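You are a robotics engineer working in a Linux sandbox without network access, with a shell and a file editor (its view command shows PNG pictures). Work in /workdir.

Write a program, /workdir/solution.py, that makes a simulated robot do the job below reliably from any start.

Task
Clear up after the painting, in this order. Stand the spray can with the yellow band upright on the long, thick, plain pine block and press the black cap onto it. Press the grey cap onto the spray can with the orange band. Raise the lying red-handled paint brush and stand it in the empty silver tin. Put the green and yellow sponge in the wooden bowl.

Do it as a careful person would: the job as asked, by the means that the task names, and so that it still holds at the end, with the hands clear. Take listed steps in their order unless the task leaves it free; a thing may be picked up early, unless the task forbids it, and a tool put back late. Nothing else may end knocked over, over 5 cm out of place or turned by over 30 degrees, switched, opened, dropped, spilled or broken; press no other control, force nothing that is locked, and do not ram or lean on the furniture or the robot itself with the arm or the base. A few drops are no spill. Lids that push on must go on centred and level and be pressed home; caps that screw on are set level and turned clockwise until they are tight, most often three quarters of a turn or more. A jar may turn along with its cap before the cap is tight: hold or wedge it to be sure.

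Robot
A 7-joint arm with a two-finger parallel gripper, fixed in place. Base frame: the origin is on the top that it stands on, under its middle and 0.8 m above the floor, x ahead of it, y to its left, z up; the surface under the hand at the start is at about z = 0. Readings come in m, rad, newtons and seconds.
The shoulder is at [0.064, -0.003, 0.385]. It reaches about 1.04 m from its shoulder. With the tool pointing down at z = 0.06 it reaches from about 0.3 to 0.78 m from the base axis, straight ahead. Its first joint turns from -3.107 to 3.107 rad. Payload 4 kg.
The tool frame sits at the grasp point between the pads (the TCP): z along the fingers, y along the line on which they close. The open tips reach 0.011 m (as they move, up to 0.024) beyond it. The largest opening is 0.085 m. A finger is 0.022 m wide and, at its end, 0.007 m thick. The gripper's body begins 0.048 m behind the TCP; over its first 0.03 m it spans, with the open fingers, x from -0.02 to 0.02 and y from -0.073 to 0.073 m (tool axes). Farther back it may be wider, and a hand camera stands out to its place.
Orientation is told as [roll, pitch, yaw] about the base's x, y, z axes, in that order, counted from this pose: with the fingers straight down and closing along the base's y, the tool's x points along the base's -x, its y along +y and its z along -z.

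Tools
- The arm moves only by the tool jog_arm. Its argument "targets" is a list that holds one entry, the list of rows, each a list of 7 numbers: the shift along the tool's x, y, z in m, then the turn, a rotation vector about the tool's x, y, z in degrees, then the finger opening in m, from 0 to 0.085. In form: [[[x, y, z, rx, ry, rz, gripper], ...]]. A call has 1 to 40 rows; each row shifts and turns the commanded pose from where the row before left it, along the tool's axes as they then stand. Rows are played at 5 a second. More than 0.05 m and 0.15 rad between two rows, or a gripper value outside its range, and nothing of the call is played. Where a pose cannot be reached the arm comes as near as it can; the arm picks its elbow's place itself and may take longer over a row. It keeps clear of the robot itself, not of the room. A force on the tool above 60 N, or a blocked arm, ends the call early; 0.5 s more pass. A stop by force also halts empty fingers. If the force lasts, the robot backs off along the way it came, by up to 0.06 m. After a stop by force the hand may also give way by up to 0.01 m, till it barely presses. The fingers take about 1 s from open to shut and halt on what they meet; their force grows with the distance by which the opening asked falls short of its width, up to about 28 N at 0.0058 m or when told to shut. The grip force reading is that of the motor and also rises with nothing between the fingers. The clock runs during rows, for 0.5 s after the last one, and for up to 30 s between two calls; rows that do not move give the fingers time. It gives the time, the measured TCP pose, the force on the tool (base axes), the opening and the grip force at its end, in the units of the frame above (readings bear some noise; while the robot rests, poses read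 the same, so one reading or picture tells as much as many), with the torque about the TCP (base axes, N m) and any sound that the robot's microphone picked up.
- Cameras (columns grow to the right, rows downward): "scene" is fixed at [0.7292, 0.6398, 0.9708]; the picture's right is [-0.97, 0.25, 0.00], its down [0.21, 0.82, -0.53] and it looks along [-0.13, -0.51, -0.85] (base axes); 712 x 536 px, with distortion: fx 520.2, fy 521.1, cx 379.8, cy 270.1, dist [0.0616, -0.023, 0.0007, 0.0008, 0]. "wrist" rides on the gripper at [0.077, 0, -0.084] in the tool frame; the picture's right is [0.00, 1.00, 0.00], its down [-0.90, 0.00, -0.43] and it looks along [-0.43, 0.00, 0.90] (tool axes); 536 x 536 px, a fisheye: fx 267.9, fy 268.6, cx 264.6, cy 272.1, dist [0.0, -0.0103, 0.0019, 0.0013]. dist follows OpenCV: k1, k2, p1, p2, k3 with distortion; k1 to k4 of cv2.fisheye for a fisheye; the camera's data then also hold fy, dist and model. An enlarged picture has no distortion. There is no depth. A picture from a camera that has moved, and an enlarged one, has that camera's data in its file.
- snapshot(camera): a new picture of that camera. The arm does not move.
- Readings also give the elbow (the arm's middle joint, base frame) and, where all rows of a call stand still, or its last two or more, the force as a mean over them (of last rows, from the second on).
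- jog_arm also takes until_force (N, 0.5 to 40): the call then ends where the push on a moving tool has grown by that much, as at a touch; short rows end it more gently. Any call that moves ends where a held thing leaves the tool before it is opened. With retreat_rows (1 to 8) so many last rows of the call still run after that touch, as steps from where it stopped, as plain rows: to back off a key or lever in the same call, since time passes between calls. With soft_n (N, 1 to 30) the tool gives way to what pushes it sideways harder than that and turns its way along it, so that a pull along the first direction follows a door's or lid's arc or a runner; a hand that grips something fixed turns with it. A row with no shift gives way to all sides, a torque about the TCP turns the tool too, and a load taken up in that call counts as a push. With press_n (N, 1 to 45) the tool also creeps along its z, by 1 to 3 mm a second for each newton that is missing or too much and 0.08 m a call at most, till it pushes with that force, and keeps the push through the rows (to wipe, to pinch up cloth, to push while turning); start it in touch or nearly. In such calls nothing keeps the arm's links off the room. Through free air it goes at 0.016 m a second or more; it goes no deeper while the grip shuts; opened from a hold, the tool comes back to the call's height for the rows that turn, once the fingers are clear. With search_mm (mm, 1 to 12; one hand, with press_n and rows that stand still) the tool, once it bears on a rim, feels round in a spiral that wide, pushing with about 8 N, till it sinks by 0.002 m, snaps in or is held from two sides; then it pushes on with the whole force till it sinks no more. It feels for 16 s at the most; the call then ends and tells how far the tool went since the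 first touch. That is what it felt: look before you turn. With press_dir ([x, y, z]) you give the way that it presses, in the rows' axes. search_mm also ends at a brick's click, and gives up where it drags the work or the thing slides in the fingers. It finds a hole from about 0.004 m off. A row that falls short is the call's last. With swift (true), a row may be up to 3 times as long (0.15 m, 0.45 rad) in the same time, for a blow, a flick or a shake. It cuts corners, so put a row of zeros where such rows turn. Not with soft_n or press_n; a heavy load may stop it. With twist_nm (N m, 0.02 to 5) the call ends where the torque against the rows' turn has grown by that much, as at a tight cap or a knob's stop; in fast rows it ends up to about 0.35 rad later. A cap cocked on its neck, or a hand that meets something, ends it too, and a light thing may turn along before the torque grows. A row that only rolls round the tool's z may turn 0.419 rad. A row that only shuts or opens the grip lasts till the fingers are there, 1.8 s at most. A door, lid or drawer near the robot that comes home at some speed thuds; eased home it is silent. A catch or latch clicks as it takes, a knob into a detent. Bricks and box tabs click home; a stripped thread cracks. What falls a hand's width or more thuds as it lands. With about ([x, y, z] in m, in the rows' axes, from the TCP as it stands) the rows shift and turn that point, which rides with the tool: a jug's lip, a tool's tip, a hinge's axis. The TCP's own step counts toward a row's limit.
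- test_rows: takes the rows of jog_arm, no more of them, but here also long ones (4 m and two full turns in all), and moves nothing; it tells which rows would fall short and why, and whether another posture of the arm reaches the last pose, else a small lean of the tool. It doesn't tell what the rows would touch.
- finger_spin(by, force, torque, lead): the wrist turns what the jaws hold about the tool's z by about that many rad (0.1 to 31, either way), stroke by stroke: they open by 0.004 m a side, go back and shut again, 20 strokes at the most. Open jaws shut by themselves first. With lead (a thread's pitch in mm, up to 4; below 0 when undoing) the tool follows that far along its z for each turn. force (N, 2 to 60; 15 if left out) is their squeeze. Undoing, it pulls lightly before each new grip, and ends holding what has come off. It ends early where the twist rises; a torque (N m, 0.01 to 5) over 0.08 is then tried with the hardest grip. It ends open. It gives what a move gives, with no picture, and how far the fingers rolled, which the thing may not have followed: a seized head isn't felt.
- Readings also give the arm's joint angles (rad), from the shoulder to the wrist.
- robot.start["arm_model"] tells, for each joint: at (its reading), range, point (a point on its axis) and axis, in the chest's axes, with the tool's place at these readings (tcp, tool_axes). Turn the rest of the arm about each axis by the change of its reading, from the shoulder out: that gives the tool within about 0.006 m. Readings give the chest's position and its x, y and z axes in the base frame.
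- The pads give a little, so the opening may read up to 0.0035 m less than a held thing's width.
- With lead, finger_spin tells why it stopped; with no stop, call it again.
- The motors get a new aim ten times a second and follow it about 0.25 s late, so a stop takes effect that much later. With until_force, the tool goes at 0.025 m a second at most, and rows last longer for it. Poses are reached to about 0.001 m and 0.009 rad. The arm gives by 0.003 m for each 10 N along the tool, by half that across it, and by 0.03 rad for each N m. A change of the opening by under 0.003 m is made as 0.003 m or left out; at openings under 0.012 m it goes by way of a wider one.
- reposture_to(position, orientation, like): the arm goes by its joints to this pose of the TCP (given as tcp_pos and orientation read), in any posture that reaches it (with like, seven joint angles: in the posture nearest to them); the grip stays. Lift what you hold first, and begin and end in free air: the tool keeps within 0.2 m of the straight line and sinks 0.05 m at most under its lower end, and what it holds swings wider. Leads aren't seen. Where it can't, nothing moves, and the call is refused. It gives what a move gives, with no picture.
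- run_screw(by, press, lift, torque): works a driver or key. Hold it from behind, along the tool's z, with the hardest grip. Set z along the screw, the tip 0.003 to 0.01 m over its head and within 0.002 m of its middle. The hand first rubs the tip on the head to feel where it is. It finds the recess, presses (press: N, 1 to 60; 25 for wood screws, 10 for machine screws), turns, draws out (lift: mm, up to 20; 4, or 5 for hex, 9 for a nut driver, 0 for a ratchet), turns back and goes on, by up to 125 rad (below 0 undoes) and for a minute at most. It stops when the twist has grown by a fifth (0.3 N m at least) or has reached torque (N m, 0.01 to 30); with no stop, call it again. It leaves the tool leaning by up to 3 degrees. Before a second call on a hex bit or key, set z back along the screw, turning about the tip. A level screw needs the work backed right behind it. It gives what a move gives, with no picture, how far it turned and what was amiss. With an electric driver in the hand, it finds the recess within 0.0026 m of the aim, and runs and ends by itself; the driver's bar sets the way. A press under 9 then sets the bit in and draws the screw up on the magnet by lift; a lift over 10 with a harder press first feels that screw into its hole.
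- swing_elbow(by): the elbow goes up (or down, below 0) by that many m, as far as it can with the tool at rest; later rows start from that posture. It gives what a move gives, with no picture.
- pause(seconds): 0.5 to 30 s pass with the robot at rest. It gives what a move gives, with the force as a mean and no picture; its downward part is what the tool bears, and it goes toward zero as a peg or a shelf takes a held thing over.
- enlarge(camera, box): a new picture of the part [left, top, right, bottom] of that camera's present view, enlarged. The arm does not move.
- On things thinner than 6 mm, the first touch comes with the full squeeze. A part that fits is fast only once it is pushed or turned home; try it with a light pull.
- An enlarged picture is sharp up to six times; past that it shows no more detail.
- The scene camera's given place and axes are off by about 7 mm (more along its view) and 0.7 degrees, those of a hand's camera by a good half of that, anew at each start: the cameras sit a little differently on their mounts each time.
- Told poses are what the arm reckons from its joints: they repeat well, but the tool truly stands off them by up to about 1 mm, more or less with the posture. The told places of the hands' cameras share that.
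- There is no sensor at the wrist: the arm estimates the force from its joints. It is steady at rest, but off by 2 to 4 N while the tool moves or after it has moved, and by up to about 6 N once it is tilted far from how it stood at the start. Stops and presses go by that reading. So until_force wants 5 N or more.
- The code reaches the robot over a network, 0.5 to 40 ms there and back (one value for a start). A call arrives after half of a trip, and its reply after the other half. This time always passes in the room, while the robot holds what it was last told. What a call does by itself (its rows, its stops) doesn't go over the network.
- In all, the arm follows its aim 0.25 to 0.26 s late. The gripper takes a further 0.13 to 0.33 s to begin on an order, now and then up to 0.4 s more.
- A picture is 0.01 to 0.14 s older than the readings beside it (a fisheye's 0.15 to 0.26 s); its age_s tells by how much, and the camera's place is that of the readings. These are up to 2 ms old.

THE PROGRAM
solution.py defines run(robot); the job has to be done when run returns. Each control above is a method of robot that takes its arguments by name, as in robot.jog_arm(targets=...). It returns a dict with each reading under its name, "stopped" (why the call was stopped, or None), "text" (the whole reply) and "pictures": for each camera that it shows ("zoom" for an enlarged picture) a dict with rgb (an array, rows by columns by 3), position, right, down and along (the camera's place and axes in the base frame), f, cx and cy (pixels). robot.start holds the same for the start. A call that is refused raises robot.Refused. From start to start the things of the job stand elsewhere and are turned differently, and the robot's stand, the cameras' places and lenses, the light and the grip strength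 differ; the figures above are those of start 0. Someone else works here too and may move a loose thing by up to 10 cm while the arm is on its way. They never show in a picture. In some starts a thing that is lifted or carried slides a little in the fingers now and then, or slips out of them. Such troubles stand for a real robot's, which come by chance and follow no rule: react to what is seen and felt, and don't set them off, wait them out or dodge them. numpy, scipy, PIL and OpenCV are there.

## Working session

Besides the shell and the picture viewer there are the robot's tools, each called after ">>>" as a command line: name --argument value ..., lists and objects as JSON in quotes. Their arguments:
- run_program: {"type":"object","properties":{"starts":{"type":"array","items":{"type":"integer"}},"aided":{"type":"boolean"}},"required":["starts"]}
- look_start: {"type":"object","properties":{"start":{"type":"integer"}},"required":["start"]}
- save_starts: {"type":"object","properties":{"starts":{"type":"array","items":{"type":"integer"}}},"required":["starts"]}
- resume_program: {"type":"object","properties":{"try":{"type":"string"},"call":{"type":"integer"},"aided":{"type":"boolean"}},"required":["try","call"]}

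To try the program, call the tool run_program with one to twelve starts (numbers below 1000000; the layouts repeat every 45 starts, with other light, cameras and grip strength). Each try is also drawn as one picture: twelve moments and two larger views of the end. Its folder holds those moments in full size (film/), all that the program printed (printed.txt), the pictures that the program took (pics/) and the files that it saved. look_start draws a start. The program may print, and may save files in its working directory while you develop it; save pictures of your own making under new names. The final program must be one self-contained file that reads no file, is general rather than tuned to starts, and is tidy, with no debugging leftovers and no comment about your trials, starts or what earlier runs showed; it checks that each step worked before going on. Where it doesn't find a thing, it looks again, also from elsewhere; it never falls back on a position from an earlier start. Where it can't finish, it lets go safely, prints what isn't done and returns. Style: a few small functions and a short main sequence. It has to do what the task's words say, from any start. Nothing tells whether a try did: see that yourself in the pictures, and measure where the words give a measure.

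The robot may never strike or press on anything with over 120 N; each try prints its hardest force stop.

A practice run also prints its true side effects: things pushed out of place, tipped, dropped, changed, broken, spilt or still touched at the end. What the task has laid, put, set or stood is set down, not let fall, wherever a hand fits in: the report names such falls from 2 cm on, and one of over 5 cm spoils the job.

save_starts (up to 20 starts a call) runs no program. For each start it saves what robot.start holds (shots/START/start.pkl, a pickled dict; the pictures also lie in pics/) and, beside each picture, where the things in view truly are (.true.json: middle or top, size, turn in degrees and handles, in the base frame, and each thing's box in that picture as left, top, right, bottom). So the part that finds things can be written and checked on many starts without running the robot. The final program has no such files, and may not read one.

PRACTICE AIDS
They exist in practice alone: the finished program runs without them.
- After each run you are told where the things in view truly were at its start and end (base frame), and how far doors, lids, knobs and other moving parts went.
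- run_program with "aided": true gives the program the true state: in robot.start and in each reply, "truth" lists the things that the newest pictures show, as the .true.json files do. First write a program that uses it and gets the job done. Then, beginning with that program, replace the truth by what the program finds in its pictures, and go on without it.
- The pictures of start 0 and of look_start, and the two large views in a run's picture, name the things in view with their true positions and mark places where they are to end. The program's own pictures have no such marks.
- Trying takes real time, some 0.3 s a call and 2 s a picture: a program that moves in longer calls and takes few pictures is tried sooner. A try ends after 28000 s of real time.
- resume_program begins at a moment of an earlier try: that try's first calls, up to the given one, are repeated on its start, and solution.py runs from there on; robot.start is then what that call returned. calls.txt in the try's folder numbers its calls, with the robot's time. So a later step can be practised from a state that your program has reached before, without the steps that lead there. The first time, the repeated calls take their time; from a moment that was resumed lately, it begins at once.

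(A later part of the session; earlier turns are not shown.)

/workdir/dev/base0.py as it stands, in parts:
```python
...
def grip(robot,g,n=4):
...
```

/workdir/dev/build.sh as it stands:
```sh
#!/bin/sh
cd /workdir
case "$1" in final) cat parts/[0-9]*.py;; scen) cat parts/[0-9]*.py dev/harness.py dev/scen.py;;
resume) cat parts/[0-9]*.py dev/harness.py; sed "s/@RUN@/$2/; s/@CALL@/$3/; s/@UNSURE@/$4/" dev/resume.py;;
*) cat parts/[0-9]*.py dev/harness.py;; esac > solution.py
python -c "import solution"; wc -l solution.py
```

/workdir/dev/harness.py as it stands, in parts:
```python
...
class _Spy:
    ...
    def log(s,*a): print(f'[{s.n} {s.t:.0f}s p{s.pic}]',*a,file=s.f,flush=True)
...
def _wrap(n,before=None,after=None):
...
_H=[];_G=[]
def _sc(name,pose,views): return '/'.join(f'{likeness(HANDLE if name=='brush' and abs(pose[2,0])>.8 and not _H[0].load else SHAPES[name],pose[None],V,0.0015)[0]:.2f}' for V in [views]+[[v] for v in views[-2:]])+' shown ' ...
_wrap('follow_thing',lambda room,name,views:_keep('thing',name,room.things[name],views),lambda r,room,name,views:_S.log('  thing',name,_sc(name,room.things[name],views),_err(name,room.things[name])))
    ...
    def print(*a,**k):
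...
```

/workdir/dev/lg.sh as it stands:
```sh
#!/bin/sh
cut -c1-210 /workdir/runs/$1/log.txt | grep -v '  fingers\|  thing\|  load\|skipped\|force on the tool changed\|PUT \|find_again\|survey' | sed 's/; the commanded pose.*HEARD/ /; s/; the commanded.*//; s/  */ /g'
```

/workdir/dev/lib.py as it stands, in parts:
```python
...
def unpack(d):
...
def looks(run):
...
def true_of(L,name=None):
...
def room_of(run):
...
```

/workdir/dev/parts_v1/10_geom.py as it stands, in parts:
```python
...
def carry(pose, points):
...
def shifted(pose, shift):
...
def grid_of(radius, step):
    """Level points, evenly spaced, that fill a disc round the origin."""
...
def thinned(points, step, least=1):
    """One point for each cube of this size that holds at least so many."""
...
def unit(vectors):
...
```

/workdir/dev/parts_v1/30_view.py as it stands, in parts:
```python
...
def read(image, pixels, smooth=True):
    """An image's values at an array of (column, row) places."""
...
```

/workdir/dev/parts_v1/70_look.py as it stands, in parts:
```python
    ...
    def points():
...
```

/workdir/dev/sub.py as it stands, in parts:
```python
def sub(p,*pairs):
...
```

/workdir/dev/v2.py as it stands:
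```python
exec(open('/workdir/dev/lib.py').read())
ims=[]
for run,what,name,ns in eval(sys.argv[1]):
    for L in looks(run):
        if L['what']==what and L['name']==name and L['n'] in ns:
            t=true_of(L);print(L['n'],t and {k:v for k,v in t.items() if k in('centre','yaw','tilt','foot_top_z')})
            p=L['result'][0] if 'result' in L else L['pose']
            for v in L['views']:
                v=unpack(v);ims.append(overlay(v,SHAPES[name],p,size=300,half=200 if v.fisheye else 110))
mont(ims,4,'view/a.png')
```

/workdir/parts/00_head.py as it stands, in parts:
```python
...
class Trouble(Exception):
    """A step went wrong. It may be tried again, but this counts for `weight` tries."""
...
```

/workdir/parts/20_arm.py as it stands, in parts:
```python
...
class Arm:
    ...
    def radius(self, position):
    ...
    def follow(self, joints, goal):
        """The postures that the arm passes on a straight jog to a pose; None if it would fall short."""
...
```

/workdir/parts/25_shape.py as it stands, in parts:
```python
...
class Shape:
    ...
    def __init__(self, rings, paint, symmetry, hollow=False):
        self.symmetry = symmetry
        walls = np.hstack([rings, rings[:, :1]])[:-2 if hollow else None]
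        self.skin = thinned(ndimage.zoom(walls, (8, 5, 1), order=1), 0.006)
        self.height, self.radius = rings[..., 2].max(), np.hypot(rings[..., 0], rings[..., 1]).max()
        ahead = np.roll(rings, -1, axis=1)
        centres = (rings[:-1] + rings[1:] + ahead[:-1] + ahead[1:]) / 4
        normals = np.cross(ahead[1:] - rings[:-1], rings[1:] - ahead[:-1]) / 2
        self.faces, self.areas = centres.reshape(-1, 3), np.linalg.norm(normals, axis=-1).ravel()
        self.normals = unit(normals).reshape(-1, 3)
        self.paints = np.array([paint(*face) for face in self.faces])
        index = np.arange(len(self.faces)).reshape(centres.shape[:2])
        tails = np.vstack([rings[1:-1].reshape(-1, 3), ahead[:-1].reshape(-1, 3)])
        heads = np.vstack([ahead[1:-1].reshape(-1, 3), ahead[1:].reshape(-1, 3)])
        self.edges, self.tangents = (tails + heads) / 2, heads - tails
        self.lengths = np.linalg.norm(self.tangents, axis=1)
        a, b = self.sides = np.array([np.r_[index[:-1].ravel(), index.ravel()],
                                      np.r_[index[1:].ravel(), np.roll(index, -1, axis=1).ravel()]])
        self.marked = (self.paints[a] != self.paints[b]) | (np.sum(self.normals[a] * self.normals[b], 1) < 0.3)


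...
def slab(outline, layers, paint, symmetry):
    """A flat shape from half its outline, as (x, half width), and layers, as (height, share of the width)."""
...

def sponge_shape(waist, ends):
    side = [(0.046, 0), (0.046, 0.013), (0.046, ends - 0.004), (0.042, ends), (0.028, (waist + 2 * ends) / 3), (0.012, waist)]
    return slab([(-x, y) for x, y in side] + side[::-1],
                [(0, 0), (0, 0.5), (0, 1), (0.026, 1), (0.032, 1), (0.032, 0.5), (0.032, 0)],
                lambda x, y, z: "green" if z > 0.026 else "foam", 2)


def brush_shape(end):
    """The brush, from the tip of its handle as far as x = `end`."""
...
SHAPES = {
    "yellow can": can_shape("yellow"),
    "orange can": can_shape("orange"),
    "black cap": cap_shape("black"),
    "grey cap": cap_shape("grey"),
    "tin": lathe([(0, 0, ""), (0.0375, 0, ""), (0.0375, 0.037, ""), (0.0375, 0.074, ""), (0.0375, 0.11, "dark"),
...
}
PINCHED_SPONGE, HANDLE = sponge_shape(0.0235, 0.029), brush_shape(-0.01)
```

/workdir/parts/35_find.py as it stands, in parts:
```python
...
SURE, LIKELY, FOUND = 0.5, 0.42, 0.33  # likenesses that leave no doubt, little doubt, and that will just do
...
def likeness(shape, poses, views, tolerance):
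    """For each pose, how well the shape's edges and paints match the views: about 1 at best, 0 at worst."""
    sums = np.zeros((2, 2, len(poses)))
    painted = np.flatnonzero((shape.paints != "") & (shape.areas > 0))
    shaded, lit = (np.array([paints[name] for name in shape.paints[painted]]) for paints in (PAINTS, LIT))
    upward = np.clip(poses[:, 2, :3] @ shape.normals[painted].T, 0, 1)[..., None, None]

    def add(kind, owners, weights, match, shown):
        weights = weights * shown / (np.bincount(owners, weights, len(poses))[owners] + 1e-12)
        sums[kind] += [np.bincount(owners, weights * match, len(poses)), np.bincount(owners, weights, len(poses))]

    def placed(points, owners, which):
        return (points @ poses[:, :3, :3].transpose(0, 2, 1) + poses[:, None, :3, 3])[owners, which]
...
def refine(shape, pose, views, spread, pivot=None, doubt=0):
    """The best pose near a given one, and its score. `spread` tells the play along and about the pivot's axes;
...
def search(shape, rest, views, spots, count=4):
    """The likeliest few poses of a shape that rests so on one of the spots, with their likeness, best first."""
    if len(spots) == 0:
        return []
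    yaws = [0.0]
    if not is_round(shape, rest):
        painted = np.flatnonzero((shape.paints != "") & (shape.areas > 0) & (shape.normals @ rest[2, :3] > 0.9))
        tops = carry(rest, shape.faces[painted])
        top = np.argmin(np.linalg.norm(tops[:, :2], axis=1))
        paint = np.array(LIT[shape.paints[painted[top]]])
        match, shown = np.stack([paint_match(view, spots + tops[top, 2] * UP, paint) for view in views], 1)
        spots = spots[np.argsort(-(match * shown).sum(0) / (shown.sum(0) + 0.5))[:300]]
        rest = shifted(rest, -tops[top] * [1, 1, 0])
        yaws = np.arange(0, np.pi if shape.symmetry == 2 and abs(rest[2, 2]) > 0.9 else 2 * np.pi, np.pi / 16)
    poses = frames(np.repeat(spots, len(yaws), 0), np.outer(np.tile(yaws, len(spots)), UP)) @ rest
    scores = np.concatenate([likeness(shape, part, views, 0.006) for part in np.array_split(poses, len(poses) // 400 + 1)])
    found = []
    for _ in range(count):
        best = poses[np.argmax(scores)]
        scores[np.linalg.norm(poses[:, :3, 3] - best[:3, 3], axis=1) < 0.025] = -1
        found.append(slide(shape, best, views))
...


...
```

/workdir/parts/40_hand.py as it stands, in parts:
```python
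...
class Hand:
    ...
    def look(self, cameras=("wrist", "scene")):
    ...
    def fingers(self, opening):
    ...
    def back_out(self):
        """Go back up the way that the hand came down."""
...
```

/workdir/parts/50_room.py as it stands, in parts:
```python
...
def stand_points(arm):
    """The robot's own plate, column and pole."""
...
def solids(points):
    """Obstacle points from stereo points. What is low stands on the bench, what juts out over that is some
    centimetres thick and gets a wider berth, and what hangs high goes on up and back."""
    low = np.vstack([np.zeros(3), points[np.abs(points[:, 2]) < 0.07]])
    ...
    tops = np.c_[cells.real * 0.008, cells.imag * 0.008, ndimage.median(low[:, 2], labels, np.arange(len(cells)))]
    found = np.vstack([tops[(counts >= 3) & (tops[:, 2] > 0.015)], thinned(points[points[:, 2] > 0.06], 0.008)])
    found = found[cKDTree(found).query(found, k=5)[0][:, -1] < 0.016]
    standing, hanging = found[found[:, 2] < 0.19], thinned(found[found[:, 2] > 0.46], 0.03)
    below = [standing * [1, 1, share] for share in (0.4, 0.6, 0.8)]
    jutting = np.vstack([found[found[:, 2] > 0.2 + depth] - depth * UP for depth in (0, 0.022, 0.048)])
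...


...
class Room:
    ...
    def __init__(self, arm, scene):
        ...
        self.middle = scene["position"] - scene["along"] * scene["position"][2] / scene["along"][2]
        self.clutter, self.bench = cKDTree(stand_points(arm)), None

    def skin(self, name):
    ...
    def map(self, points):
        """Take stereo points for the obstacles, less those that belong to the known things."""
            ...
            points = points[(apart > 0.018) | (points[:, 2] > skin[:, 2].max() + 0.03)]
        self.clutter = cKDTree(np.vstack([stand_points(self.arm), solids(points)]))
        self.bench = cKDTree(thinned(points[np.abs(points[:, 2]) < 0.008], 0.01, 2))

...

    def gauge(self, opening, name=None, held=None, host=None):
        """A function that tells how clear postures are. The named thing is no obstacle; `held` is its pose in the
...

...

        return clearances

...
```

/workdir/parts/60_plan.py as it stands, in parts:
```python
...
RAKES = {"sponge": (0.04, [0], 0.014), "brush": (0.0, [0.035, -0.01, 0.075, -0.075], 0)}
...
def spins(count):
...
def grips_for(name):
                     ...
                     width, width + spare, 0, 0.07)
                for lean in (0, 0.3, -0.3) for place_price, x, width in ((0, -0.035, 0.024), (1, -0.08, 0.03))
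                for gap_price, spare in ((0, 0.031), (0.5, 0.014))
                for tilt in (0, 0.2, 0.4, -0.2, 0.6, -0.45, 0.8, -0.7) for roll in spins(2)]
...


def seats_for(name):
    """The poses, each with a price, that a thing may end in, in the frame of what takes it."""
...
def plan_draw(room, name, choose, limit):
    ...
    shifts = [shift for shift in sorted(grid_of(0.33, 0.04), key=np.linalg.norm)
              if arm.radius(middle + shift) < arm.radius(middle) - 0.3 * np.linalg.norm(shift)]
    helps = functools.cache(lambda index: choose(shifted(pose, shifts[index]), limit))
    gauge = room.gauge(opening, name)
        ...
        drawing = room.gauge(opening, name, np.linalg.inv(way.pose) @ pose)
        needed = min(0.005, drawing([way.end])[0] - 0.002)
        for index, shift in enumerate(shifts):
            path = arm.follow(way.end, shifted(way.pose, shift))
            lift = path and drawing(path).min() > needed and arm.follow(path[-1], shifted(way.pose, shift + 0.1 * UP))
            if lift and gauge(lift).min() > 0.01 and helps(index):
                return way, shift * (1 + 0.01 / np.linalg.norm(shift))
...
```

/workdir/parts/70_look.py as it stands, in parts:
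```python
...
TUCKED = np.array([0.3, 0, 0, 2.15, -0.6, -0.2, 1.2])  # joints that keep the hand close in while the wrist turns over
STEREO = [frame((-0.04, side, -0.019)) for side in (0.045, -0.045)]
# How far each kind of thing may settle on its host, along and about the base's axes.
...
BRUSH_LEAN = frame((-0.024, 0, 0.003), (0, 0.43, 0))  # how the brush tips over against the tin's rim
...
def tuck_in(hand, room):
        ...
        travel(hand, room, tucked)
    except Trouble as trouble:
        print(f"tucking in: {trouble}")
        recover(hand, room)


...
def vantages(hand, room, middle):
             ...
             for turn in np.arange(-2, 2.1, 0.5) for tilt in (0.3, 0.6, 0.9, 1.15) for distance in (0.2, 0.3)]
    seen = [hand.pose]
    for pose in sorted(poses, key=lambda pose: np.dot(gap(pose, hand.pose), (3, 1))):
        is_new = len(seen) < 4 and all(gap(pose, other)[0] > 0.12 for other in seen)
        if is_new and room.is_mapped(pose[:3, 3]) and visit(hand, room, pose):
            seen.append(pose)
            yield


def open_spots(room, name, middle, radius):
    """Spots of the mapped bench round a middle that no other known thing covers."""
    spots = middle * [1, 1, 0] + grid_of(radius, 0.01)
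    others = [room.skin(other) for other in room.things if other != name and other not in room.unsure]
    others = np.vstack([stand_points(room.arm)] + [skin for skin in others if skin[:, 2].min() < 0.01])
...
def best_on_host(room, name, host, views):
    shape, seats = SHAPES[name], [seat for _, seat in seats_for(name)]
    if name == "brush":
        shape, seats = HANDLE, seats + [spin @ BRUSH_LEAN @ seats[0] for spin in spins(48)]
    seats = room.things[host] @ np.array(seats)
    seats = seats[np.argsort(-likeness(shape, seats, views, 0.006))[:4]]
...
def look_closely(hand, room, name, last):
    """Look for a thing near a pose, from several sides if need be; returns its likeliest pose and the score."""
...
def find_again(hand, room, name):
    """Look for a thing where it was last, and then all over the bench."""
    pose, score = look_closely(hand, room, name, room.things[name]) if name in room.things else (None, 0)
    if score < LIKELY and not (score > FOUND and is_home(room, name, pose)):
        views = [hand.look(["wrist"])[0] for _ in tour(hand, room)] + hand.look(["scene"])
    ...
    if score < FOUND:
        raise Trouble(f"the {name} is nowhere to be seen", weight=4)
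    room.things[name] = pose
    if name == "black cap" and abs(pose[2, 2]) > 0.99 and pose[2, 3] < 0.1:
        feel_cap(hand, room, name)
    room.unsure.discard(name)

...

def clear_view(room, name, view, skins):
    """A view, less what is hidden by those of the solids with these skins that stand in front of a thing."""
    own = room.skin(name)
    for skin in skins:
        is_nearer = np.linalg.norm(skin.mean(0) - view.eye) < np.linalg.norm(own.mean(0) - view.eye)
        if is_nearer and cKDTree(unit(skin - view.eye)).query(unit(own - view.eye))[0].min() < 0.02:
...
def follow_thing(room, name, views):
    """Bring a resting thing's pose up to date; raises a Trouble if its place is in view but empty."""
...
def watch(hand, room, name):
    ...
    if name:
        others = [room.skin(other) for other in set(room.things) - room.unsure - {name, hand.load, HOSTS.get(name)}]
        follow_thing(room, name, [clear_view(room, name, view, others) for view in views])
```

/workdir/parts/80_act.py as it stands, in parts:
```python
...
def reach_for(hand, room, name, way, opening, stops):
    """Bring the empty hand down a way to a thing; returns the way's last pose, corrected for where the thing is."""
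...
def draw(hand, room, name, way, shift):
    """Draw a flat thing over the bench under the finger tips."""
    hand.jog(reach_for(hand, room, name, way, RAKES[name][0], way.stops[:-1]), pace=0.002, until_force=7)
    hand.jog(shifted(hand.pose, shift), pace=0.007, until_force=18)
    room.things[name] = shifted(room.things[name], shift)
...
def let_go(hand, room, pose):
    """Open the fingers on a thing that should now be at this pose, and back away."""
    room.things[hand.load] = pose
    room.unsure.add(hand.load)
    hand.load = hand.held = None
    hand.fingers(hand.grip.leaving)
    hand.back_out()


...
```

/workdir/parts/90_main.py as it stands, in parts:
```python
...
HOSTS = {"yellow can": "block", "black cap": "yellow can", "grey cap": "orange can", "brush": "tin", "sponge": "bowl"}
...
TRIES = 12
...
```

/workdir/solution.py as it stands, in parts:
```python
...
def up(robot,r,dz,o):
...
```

```bash
cd /workdir && dev/lg.sh 034_start120 | tail -28 | cut -c1-170; python dev/v2.py "[('034_start120','near','sponge',range(400,700))]" | head -3
```

```text
[230 297s p75] BRING grey cap orange can 0.81 [ 0.514 -0.042 0.178]
[255 326s p81] jog_arm STOP None HEARD snap [-5.8 0.9 22.5] [ 0.5137 -0.0424 0.1784] 0.0653
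[256 327s p81] let go [ 0.5136 -0.0424 0.1784] [-2.7 0.5 10.2] 0.0653 [ 0.513 -0.0426 0.1473]
[263 335s p83] near grey cap 0.64 err [ 0.2 -0.4 -1.3] [-0.02 -0.03 1. ]
[263 335s p83] found grey cap 0.65/0.62/0.60 shown 1.0/1.0 err [ 0.2 -0.4 -1.3] [-0.02 -0.03 1. ]
[263 335s p83] TAKE brush grip [1, 17] 0.41 [ 0.47 1.07 0. 1.43 0. 0.64 -2.43] [0. 0. 0.12]
[289 372s p93] BRING brush tin 1.25 [1.032 0.059 0.148]
[321 420s p105] let go [1.0317 0.0575 0.1485] [-1.5 2. -2.5] 0.0248 [1.0595 0.0574 0.1173]
[329 431s p107] near brush 0.55 err [ 1. -0. 2.6] [-0.91 0.04 -0.4 ]
[329 431s p107] found brush 0.55/0.60/0.47 shown 0.2/1.0 err [ 1. -0. 2.6] [-0.91 0.04 -0.4 ]
[329 431s p107] DRAW [-0.09 -0.04 -0. ]
[352 495s p115] near sponge 0.66 err [1.3 0.1 0. ] [0. 0. 1.]
[352 495s p115] found sponge 0.63/0.63/0.56 shown 0.8/1.0 err [1.3 0.1 0. ] [0. 0. 1.]
[352 495s p115] TAKE sponge grip [1] 0.52 [0.6 1.15 0. 1.36 0.94 0.31 1.75] [0. 0. 0.13]
[377 539s p125] BRING sponge bowl 3.17 [ 0.429 -0.159 0.068]
[406 581s p135] let go [ 0.4291 -0.1638 0.0634] [-0.5 2.5 -3.1] 0.0462 [ 0.4378 -0.1949 0.0383]
[413 591s p137] near sponge 0.34 err [1. 0.9 1.6] [ 0. -0.02 1. ]
[419 607s p139] near sponge 0.32 err [33.3 -4.3 48.6] [-1. 0.02 -0.03]
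[427 633s p141] near sponge 0.29 err [34. 13. 48.7] [-1. 0.02 -0.01]
[432 659s p143] near sponge 0.29 err [32.5 16.9 49. ] [-1. 0.03 0. ]
[476 762s p154] near sponge 0.32 err [551.2 736.1 -21. ] [ 0. 0. -1.]
[482 777s p156] near sponge 0.31 err [547.8 730.8 -21. ] [ 0. 0. -1.]
[490 806s p158] near sponge 0.3 err [550.8 734. -21. ] [ 0. 0. -1.]
[490 806s p158] >> sponge: the sponge is nowhere to be seen
[490 806s p158] RECOVER [0.711 0.539 0.139]
[501 847s p160] near sponge 0.43 err [0.4 2.5 1.6] [ 0. -0.02 1. ]
[501 847s p160] found sponge 0.40/0.49/0.26 shown 1.0/1.0 err [0.4 2.5 1.6] [ 0. -0.02 1. ]
[501 847s p160] end cpu 277
413 {'centre': [0.438, -0.188, 0.037]}
419 {'centre': [0.438, -0.188, 0.037]}
427 {'centre': [0.438, -0.188, 0.037]}
```

View /workdir/view/a.png

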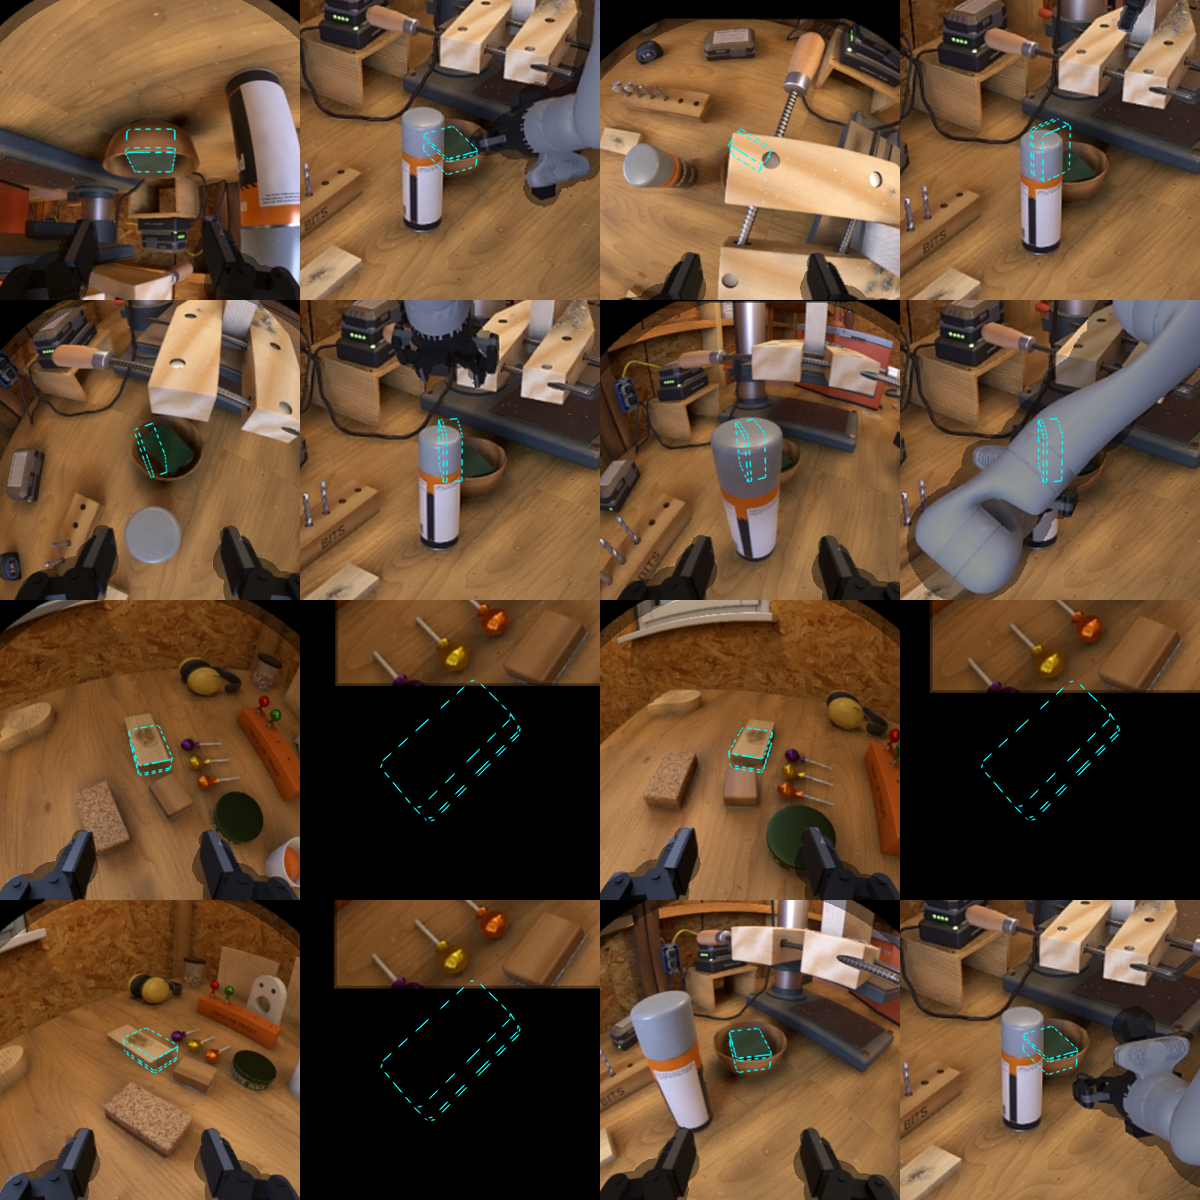

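```bash
cd /workdir/dev && python - <<'E'
from sub import sub
sub('parts/25_shape.py',
('''        self.paints = np.array([paint(*face) for face in self.faces])
''','''        self.paints = np.array([paint(*face) for face in self.faces])
        self.painted = np.flatnonzero((self.paints != "") & (self.areas > 0))
'''),
('''def sponge_shape(waist, ends):
    side = [(0.046, 0), (0.046, 0.013), (0.046, ends - 0.004), (0.042, ends), (0.028, (waist + 2 * ends) / 3), (0.012, waist)]
    return slab([(-x, y) for x, y in side] + side[::-1],
                [(0, 0), (0, 0.5), (0, 1), (0.026, 1), (0.032, 1), (0.032, 0.5), (0.032, 0)],
''','''def sponge_shape(waist, ends, bottom=0.0):
    """The sponge with these half widths, from z = `bottom` up."""
    side = [(0.046, 0), (0.046, 0.013), (0.046, ends - 0.004), (0.042, ends), (0.028, (waist + 2 * ends) / 3),
            (0.012, waist)]
    return slab([(-x, y) for x, y in side] + side[::-1],
                [(bottom, 0), (bottom, 0.5), (bottom, 1), (0.026, 1), (0.032, 1), (0.032, 0.5), (0.032, 0)],
'''),
('''PINCHED_SPONGE, HANDLE = sponge_shape(0.0235, 0.029), brush_shape(-0.01)
''','''PINCHED_SPONGE = sponge_shape(0.0235, 0.029)
SHOWN_ON_HOST = {**SHAPES, "brush": brush_shape(-0.01), "sponge": sponge_shape(0.031, 0.031, 0.024)}
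'''))
sub('parts/35_find.py',
('''    sums = np.zeros((2, 2, len(poses)))
    painted = np.flatnonzero((shape.paints != "") & (shape.areas > 0))
''','''    sums, painted = np.zeros((2, 2, len(poses))), shape.painted
'''),
('''        painted = np.flatnonzero((shape.paints != "") & (shape.areas > 0) & (shape.normals @ rest[2, :3] > 0.9))
''','''        upward = shape.normals[shape.painted] @ rest[2, :3]
        painted = shape.painted[upward > upward.max() - 0.1]
'''))
sub('parts/50_room.py',
('''    found = np.vstack([tops[(counts >= 3) & (tops[:, 2] > 0.015)], thinned(points[points[:, 2] > 0.06], 0.008)])
    found = found[cKDTree(found).query(found, k=5)[0][:, -1] < 0.016]
''','''    found = np.vstack([tops[(counts >= 3) & (tops[:, 2] > 0.015)], thinned(points[points[:, 2] > 0.06], 0.008)])
    found = found[cKDTree(found).query(found, k=5)[0][:, -1] < 0.016]
    found[:, 2] = found[:, 2].clip(0.03)
'''),
('''    """Obstacle points from stereo points. What is low stands on the bench, what juts out over that is some
    centimetres thick and gets a wider berth, and what hangs high goes on up and back."""''',
'''    """Obstacle points from stereo points. What is low stands on the bench and is too high to reach across, what
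    juts out over that is some centimetres thick and gets a wider berth, and what hangs high goes on up and back."""'''),
('''        self.clutter, self.bench = cKDTree(stand_points(arm)), None
''','''        self.clutter, self.points, self.bench = cKDTree(stand_points(arm)), None, None
'''),
('''        self.clutter = cKDTree(np.vstack([stand_points(self.arm), solids(points)]))
''','''        self.clutter, self.points = cKDTree(np.vstack([stand_points(self.arm), solids(points)])), points
'''),
('''    def gauge(self, opening''','''    def in_sight(self, eye, spot):
        """Whether nothing stands between an eye and the surroundings of a spot."""
        line = np.linspace(eye, spot + 0.08 * unit(eye - spot), 30)
        trees = [self.clutter] + [cKDTree(self.skin(name)) for name in set(self.things) - self.unsure]
        return all(tree.query(line)[0].min() > 0.012 for tree in trees)

    def gauge(self, opening'''))
sub('parts/60_plan.py',
('''                for lean in (0, 0.3, -0.3) for place_price, x, width in ((0, -0.035, 0.024), (1, -0.08, 0.03))
''','''                for place_price, x, width, leans in ((0, -0.035, 0.024, (0, 0.25, -0.25)), (1, -0.08, 0.03, [0]))
                for lean in leans
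'''),
('''              if arm.radius(middle + shift) < arm.radius(middle) - 0.3 * np.linalg.norm(shift)]
''','''              if shift.any() and arm.radius(middle + shift) < max(arm.radius(middle) - 0.3 * np.linalg.norm(shift), 0.76)]
'''),
('''        needed = min(0.005, drawing([way.end])[0] - 0.002)
        for index, shift in enumerate(shifts):
            path = arm.follow(way.end, shifted(way.pose, shift))
            lift = path and drawing(path).min() > needed and arm.follow(path[-1], shifted(way.pose, shift + 0.1 * UP))
''','''        needed = np.minimum(drawing([way.end])[0] + 0.002 * np.arange(-1, 40), 0.005)
        for index, shift in enumerate(shifts):
            path = arm.follow(way.end, shifted(way.pose, shift))
            is_clear = path and np.all(drawing(path) > needed[:len(path)])
            lift = is_clear and arm.follow(path[-1], shifted(way.pose, shift + 0.1 * UP))
'''))
sub('parts/70_look.py',
('''    seen = [hand.pose]
    for pose in sorted(poses, key=lambda pose: np.dot(gap(pose, hand.pose), (3, 1))):
''','''    seen = [hand.pose]

    def price(pose):
        return np.dot(gap(pose, hand.pose), (3, 1)) + 5 * (not room.in_sight(carry(pose, EYE), middle))

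    for pose in sorted(poses, key=price):
'''),
('''    """Spots of the mapped bench round a middle that no other known thing covers."""
    spots = middle * [1, 1, 0] + grid_of(radius, 0.01)
''','''    """Spots of the mapped bench round a middle that no other thing covers."""
    spots = middle * [1, 1, 0] + grid_of(radius, 0.01)
    if name in room.things:
        spots = spots[room.clutter.query(spots + 0.02 * UP)[0] > 0.008]
'''),
('''    shape, seats = SHAPES[name], [seat for _, seat in seats_for(name)]
    if name == "brush":
        shape, seats = HANDLE, seats + [spin @ BRUSH_LEAN @ seats[0] for spin in spins(48)]
''','''    shape, seats = SHOWN_ON_HOST[name], [seat for _, seat in seats_for(name)]
    views = [clear_view(room, name, view) for view in views]
    if name == "brush":
        seats += [spin @ BRUSH_LEAN @ seats[0] for spin in spins(48)]
'''),
('''        raise Trouble(f"the {name} is nowhere to be seen", weight=4)
    room.things[name] = pose
''','''        raise Trouble(f"the {name} is nowhere to be seen", weight=4)
    room.things[name] = pose
    if is_new:
        room.map(room.points)
'''),
('''    pose, score = look_closely(hand, room, name, room.things[name]) if name in room.things else (None, 0)
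''','''    is_new = name not in room.things
    pose, score = (None, 0) if is_new else look_closely(hand, room, name, room.things[name])
'''),
('''def clear_view(room, name, view, skins):
    """A view, less what is hidden by those of the solids with these skins that stand in front of a thing."""
    own = room.skin(name)
    for skin in skins:
''','''def clear_view(room, name, view, load=None):
    """A view, less what is hidden by the things that stand in front of the named one, its host and the load aside."""
    own = room.skin(name)
    for skin in map(room.skin, set(room.things) - room.unsure - {name, load, HOSTS.get(name)}):
'''),
('''        others = [room.skin(other) for other in set(room.things) - room.unsure - {name, hand.load, HOSTS.get(name)}]
        follow_thing(room, name, [clear_view(room, name, view, others) for view in views])
''','''        follow_thing(room, name, [clear_view(room, name, view, hand.load) for view in views])


def clings(hand, name, held):
    """Whether a thing that was held so still hangs at the open fingers."""
    return refine(SHAPES[name], hand.pose @ held, hand.look(), [0.012] * 3 + [0.25] * 3)[1] > SURE
'''),
('''STEREO = [''','''EYE = np.array([0.077, 0, -0.084])  # about where the hand camera sits in the tool frame
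STEREO = ['''))
sub('parts/80_act.py',
('''    hand.jog(reach_for(hand, room, name, way, RAKES[name][0], way.stops[:-1]), pace=0.002, until_force=7)
''','''    if hand.jog(reach_for(hand, room, name, way, RAKES[name][0], way.stops[:-1]), pace=0.002, until_force=7):
        hand.jog(shifted(hand.pose, -0.0025 * UP))
'''),
('''    """Open the fingers on a thing that should now be at this pose, and back away."""
    room.things[hand.load] = pose
    room.unsure.add(hand.load)
    hand.load = hand.held = None
    hand.fingers(hand.grip.leaving)
    hand.back_out()
''','''    """Open the fingers on a thing that should now be at this pose, and back away. The sponge may cling to a
    finger; it is then brought down again and pinched off."""
    name, held, trail, bottom = hand.load, hand.held, hand.trail, hand.pose
    room.things[name] = pose
    room.unsure.add(name)
    hand.load = hand.held = None
    for height in (0.035, 0.025, 0.015, 0.035, None):
        hand.fingers(hand.grip.leaving)
        hand.trail = list(trail)
        hand.back_out()
        if not (height and name == "sponge" and clings(hand, name, held)):
            return
        for stop in trail[1:] + [shifted(bottom, height * UP)]:
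            hand.jog(stop, until_force=6)
        hand.fingers(0)
'''))
sub('parts/90_main.py',
('''        except Trouble as trouble:
            print(f"{name}: {trouble}")
            tries[name] += trouble.weight
''','''        except Exception as trouble:  # whatever went wrong, the arm is not left halfway
            print(f"{name}: {trouble}")
            tries[name] += trouble.weight if isinstance(trouble, Trouble) else TRIES / 3
'''))
E
cd .. && sed -i "s/HANDLE if name=='brush'/SHOWN_ON_HOST['brush'] if name=='brush'/" dev/harness.py && grep -n "HANDLE" parts/* dev/harness.py; python - <<'E'
import re
s=open('/workdir/dev/harness.py').read()
s+='''
_wrap('clings',None,lambda r,hand,name,held:r and _S.log('CLINGS'))
import traceback as _tb
_adv0=advance
def advance(*a):
    try: _adv0(*a)
    except Trouble: raise
    except Exception: _print('BUG',_tb.format_exc());raise
'''
open('/workdir/dev/harness.py','w').write(s)
E
dev/build.sh
cat > dev/sp1.py <<'E'
exec(open('/workdir/dev/lib.py').read())
for d in sorted(glob.glob('/workdir/runs/03[24]*/looks.pkl'))[::-1]+sorted(glob.glob('/workdir/runs/028*/looks.pkl')):
    run=d.split('/')[-2];room,D=room_of(run);k=0
    for L in looks(run):
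        if L['name']!='sponge' or L['what']!='near': continue
        room.things=L['things'];room.things['sponge']=L['pose']
        if np.linalg.norm((L['pose']-room.things['bowl'])[:2,3])>.15 or k>3: continue
        k+=1;V=[unpack(v) for v in L['views']];out=[];t=true_of(L)
        for sh in (SHAPES['sponge'],sponge_shape(.031,.031,.024),sponge_shape(.031,.031,.018)):
            SHOWN_ON_HOST['sponge']=sh;p,s=best_on_host(room,'sponge','bowl',V)
            out.append(f"{s:.2f} {np.linalg.norm(carry(p,.016*UP)-t['centre'])*1e3:3.0f}" if t else f'{s:.2f}')
        print(run,L['n'],round(L['result'][1],2),out,t and np.round(t['centre']-room.things['bowl'][:3,3],2),flush=True)
E
timeout 570 python dev/sp1.py
```

```text
1728 solution.py
034_start132 559 0.52 ['0.52 104', '0.51 114', '0.51 114'] [0.05 0.05 0.15]
034_start131 390 0.59 ['0.59   4', '0.64   6', '0.61   5'] [-0.   -0.    0.04]
034_start130 410 0.56 ['0.56   0', '0.63   1', '0.61   1'] [-0.    0.    0.04]
034_start129 401 0.53 ['0.54   2', '0.60   3', '0.57   1'] [0.   0.   0.04]
034_start128 495 0.58 ['0.59   1', '0.63   2', '0.62   2'] [-0.    0.    0.04]
034_start125 488 0.36 ['0.35   5', '0.41   5', '0.38   5'] [0.   0.   0.04]
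034_start125 496 0.31 ['0.29  30', '0.33   5', '0.35   1'] [0.   0.   0.04]
034_start125 502 0.35 ['0.39  11', '0.44   1', '0.43   1'] [0.   0.   0.04]
034_start125 506 0.39 ['0.46   1', '0.51   1', '0.47   3'] [0.   0.   0.04]
034_start122 847 0.47 ['0.47   4', '0.53   4', '0.49   3'] [0.   0.   0.04]
034_start120 413 0.34 ['0.41   2', '0.43   2', '0.41   2'] [0.   0.   0.04]
034_start120 419 0.32 ['0.23  20', '0.23  19', '0.24  24'] [0.   0.   0.04]
034_start120 427 0.29 ['0.38   4', '0.41   2', '0.39   1'] [0.   0.   0.04]
034_start120 432 0.29 ['0.26  13', '0.29  12', '0.28  13'] [0.   0.   0.04]
032_start127 430 0.56 ['0.56   2', '0.61   2', '0.60   2'] [-0.   -0.    0.04]
032_start126 404 0.47 ['0.47   2', '0.52   2', '0.50   3'] [0.   0.   0.04]
032_start124 455 0.55 ['0.55   6', '0.61   4', '0.56   5'] [0.   0.   0.04]
032_start123 406 0.38 ['0.52   5', '0.57   1', '0.53   4'] [0.   0.   0.04]
032_start123 412 0.32 ['0.31   6', '0.32  16', '0.31  11'] [0.   0.   0.04]
032_start123 420 0.36 ['0.68   3', '0.69   1', '0.68   5'] [0.   0.   0.04]Traceback (most recent call last):
  File "/workdir/dev/sp1.py", line 3, in <module>
    run=d.split('/')[-2];room,D=room_of(run);k=0
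                                ~~~~~~~^^^^^
  File "<string>", line 84, in room_of
FileNotFoundError: [Errno 2] No such file or directory: '/workdir/runs/032_start122/room.pkl'
```

```bash
cd /workdir && dev/build.sh resume 034_start132 552 "[]" && cat >> solution.py <<'E'
_w=work
def work(hand,room):
    g=grips_for('sponge')[4];hand.load,hand.grip,hand.held='sponge',g,np.linalg.inv(g.pose);hand.asked=g.holding
    p=hand.pose;hand.trail=[shifted(p,s) for s in ([.052,.051,.134],[.026,.025,.097],[0,0,.061])]
    let_go(hand,room,hand.pose@hand.held);_w(hand,room)
E
```

```text
1752 solution.py
```

>>> resume_program --try "034_start132" --call 552 --aided true

```text
start 132: the program ran to its end; ended at 752 s after 23 calls; force stops 0; side effects: none; picture: runs/037_start132/film.png
truly, at the start (base frame, m): black spray paint can middle [0.499, 0.577, 0.089], turned 57.0 degrees; pine offcut middle [0.569, 0.357, 0.019], turned -120.0 degrees; gray primer spray can middle [0.612, 0.143, 0.089], turned -21.0 degrees; paint brush middle [0.725, 0.352, 0.008], turned -141.0 degrees; brush tin middle [0.969, 0.11, 0.055], turned 65.0 degrees; sponge middle [0.728, 0.615, 0.016]; wooden candy bowl middle [0.509, -0.055, 0.031], turned 43.0 degrees
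truly, at the end (base frame, m): black spray paint can middle [0.571, 0.358, 0.127], turned 41.0 degrees; pine offcut middle [0.569, 0.357, 0.019], turned -120.0 degrees; gray primer spray can middle [0.613, 0.143, 0.089], turned -20.0 degrees; paint brush middle [0.991, 0.116, 0.106], turned -163.0 degrees; brush tin middle [0.969, 0.11, 0.055], turned 65.0 degrees; sponge middle [0.52, -0.065, 0.037]; wooden candy bowl middle [0.521, -0.065, 0.031], turned 41.0 degrees; lid middle [0.613, 0.143, 0.173], turned -131.0 degrees; thin twist bit middle [0.728, -0.049, 0.058], turned -135.0 degrees; thick twist bit middle [0.757, -0.021, 0.058], turned -135.0 degrees; rear clamp handle middle [0.528, -0.229, 0.24], turned to -0.0 degrees (shut -288.0, open 3600.0); bit stand middle [0.742, -0.035, 0.023], turned -135.0 degrees; medium forstner bit middle [0.785, 0.007, 0.058], turned -135.0 degrees; marked pine slat middle [0.728, 0.12, 0.01], turned -135.0 degrees; large forstner bit middle [0.813, 0.036, 0.058], turned -135.0 degrees; wooden handscrew clamp middle [0.368, -0.248, 0.236], turned -135.0 degrees
truly, parts that move: paint cupboard door turns from 0 (shut) to 110 (open) degrees: 0 at the start, 0 to 0 on the way, 0 at the end; front clamp handle turns from -288 (shut) to 3600 (open) degrees: -0 at the start, -0 to -0 on the way, -0 at the end; handscrew jaw slides from -4 (shut) to 50 (open) mm: -0 at the start, -0 to -0 on the way, -0 at the end; rear clamp handle turns from -288 (shut) to 3600 (open) degrees: -0 at the start, -0 to -0 on the way, -0 at the end; sanding drawer slides from 0 (shut) to 360 (open) mm: 0 at the start, 0 to 0 on the way, 0 at the end; marking drawer slides from 0 (shut) to 360 (open) mm: 0 at the start, 0 to 0 on the way, 0 at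 the end
```

```bash
cd /workdir && cat runs/037_start132/log.txt | cut -c1-200; dev/build.sh resume 034_start122 356 "['brush']"
```

```text
[0 0s p0] let go [ 0.5137 -0.0546  0.0526] [-0.1 -1.   1.3] 0.0464 [ 0.5105 -0.0579  0.0267]
[7 732s p2] CLINGS
[11 742s p2]   fingers 0 0.0016 23.6
[18 750s p4] find_again sponge
[21 752s p6]   near sponge 0.53 err [1.9 1.5 8.6] [-0.1   0.07  0.99]
[21 752s p6] found sponge 0.51/0.54/0.36 shown 1.0/0.5 err [1.9 1.5 8.6] [-0.1   0.07  0.99]
[21 752s p6] end cpu 3
1752 solution.py
```

>>> resume_program --try "034_start122" --call 356 --aided true

```text
start 122: the program ran to its end; ended at 660 s after 172 calls; force stops 0; side effects: none; picture: runs/038_start122/film.png
truly, at the start (base frame, m): black spray paint can middle [0.672, 0.433, 0.089], turned 123.0 degrees; pine offcut middle [0.394, 0.406, 0.019], turned 117.0 degrees; gray primer spray can middle [0.544, 0.228, 0.089], turned -167.0 degrees; paint brush middle [0.7, 0.332, 0.008], turned -135.0 degrees; brush tin middle [1.054, 0.11, 0.055], turned 71.0 degrees; sponge middle [0.749, 0.6, 0.016]; wooden candy bowl middle [0.518, -0.141, 0.031], turned 24.0 degrees; front clamp handle middle [0.275, -0.06, 0.24], turned to -0.0 degrees (shut -288.0, open 3600.0); handscrew jaw middle [0.341, -0.146, 0.236], slid to -0.0 (shut -0.004, open 0.05); wood shavings middle [0.322, -0.169, 0.264], turned -131.0 degrees; wooden handscrew clamp middle [0.403, -0.213, 0.236], turned -135.0 degrees; wood shavings middle [0.338, -0.184, 0.265], turned -129.0 degrees; rear clamp handle middle [0.564, -0.194, 0.24], turned to -0.0 degrees (shut -288.0, open 3600.0); wood shavings middle [0.412, -0.232, 0.264], turned -128.0 degrees; wood shavings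 middle [0.311, -0.193, 0.265], turned -116.0 degrees; wood shavings middle [0.292, -0.212, 0.264], turned -131.0 degrees
truly, at the end (base frame, m): black spray paint can middle [0.397, 0.405, 0.127], turned 105.0 degrees; pine offcut middle [0.395, 0.406, 0.019], turned 117.0 degrees; gray primer spray can middle [0.543, 0.226, 0.089], turned -166.0 degrees; paint brush middle [1.031, 0.111, 0.106], turned -3.0 degrees; brush tin middle [1.054, 0.11, 0.055], turned 71.0 degrees; sponge middle [0.515, -0.146, 0.042]; wooden candy bowl middle [0.518, -0.141, 0.031], turned 24.0 degrees; thin twist bit middle [0.764, -0.014, 0.058], turned -135.0 degrees; thick twist bit middle [0.792, 0.014, 0.058], turned -135.0 degrees; rear clamp handle middle [0.562, -0.198, 0.24], turned to 0.0 degrees (shut -288.0, open 3600.0); bit stand middle [0.778, 0.0, 0.023], turned -135.0 degrees; medium forstner bit middle [0.82, 0.043, 0.058], turned -135.0 degrees; lid middle [0.543, 0.226, 0.173], turned -119.0 degrees; marked pine slat middle [0.764, 0.156, 0.01], turned -135.0 degrees; large forstner bit middle [0.849, 0.071, 0.058], turned -135.0 degrees; wooden handscrew clamp middle [0.402, -0.216, 0.236], turned -135.0 degrees
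truly, parts that move: front clamp handle turns from -288 (shut) to 3600 (open) degrees: -0 at the start, -0 to -0 on the way, -0 at the end; handscrew jaw slides from -4 (shut) to 50 (open) mm: -0 at the start, -0 to -0 on the way, 0 at the end; rear clamp handle turns from -288 (shut) to 3600 (open) degrees: -0 at the start, -0 to -0 on the way, 0 at the end; sanding drawer slides from 0 (shut) to 360 (open) mm: 0 at the start, 0 to 0 on the way, 0 at the end
```

```bash
cd /workdir && dev/lg.sh 038_start122 | cut -c1-200
```

```text
[3 459s p2] near brush 0.67 err [ 0.5 -1.6 -0.5] [0. 0. 1.]
[7 463s p4] near brush 0.69 err [ 0.3 -1.2 -0.5] [0. 0. 1.]
[7 463s p4] found brush 0.66/0.65/0.60 shown 1.0/1.0 err [ 0.3 -1.2 -0.5] [0. 0. 1.]
[7 463s p4] DRAW [0. 0.05 0. ]
[28 489s p12] near brush 0.68 err [-0.3 -1.7 -0.5] [0. 0. 1.]
[28 489s p12] found brush 0.65/0.63/0.58 shown 0.7/1.0 err [-0.3 -1.7 -0.5] [0. 0. 1.]
[28 489s p12] TAKE brush grip [103, 119] 1.97 [ 0.38 1.52 0. 0.29 -0.01 1.13 0.06] [0. 0. 0.12]
[52 514s p22] BRING brush tin 1.94 [1.034 0.109 0.189]
[84 556s p34] let go [1.0355 0.1092 0.1904] [0.6 0.5 2.3] 0.0308 [1.064 0.1093 0.1145]
[92 569s p36] near brush 0.5 err [ 1.8 -0.7 -0.2] [-0.91 -0.02 -0.42]
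[92 569s p36] found brush 0.51/0.35/0.52 shown 0.1/1.0 err [ 1.8 -0.7 -0.2] [-0.91 -0.02 -0.42]
[92 569s p36] TAKE sponge grip [7] 1.15 [0.75 1.48 0. 0.67 0.35 0.27 2.7 ] [0. 0. 0.13]
[118 602s p46] BRING sponge bowl 2.59 [ 0.53 -0.124 0.055]
[160 648s p64] let go [ 0.5255 -0.1302 0.0534] [0.9 0.4 0.1] 0.0468 [ 0.5161 -0.1462 0.0235]
[170 660s p68] near sponge 0.5 err [-1.6 -3.7 4.5] [-0.25 0. 0.97]
[170 660s p68] found sponge 0.45/0.49/0.35 shown 1.0/1.0 err [-1.6 -3.7 4.5] [-0.25 0. 0.97]
[170 660s p68] end cpu 27
```

```bash
cd /workdir && dev/build.sh
```

```text
1728 solution.py
```

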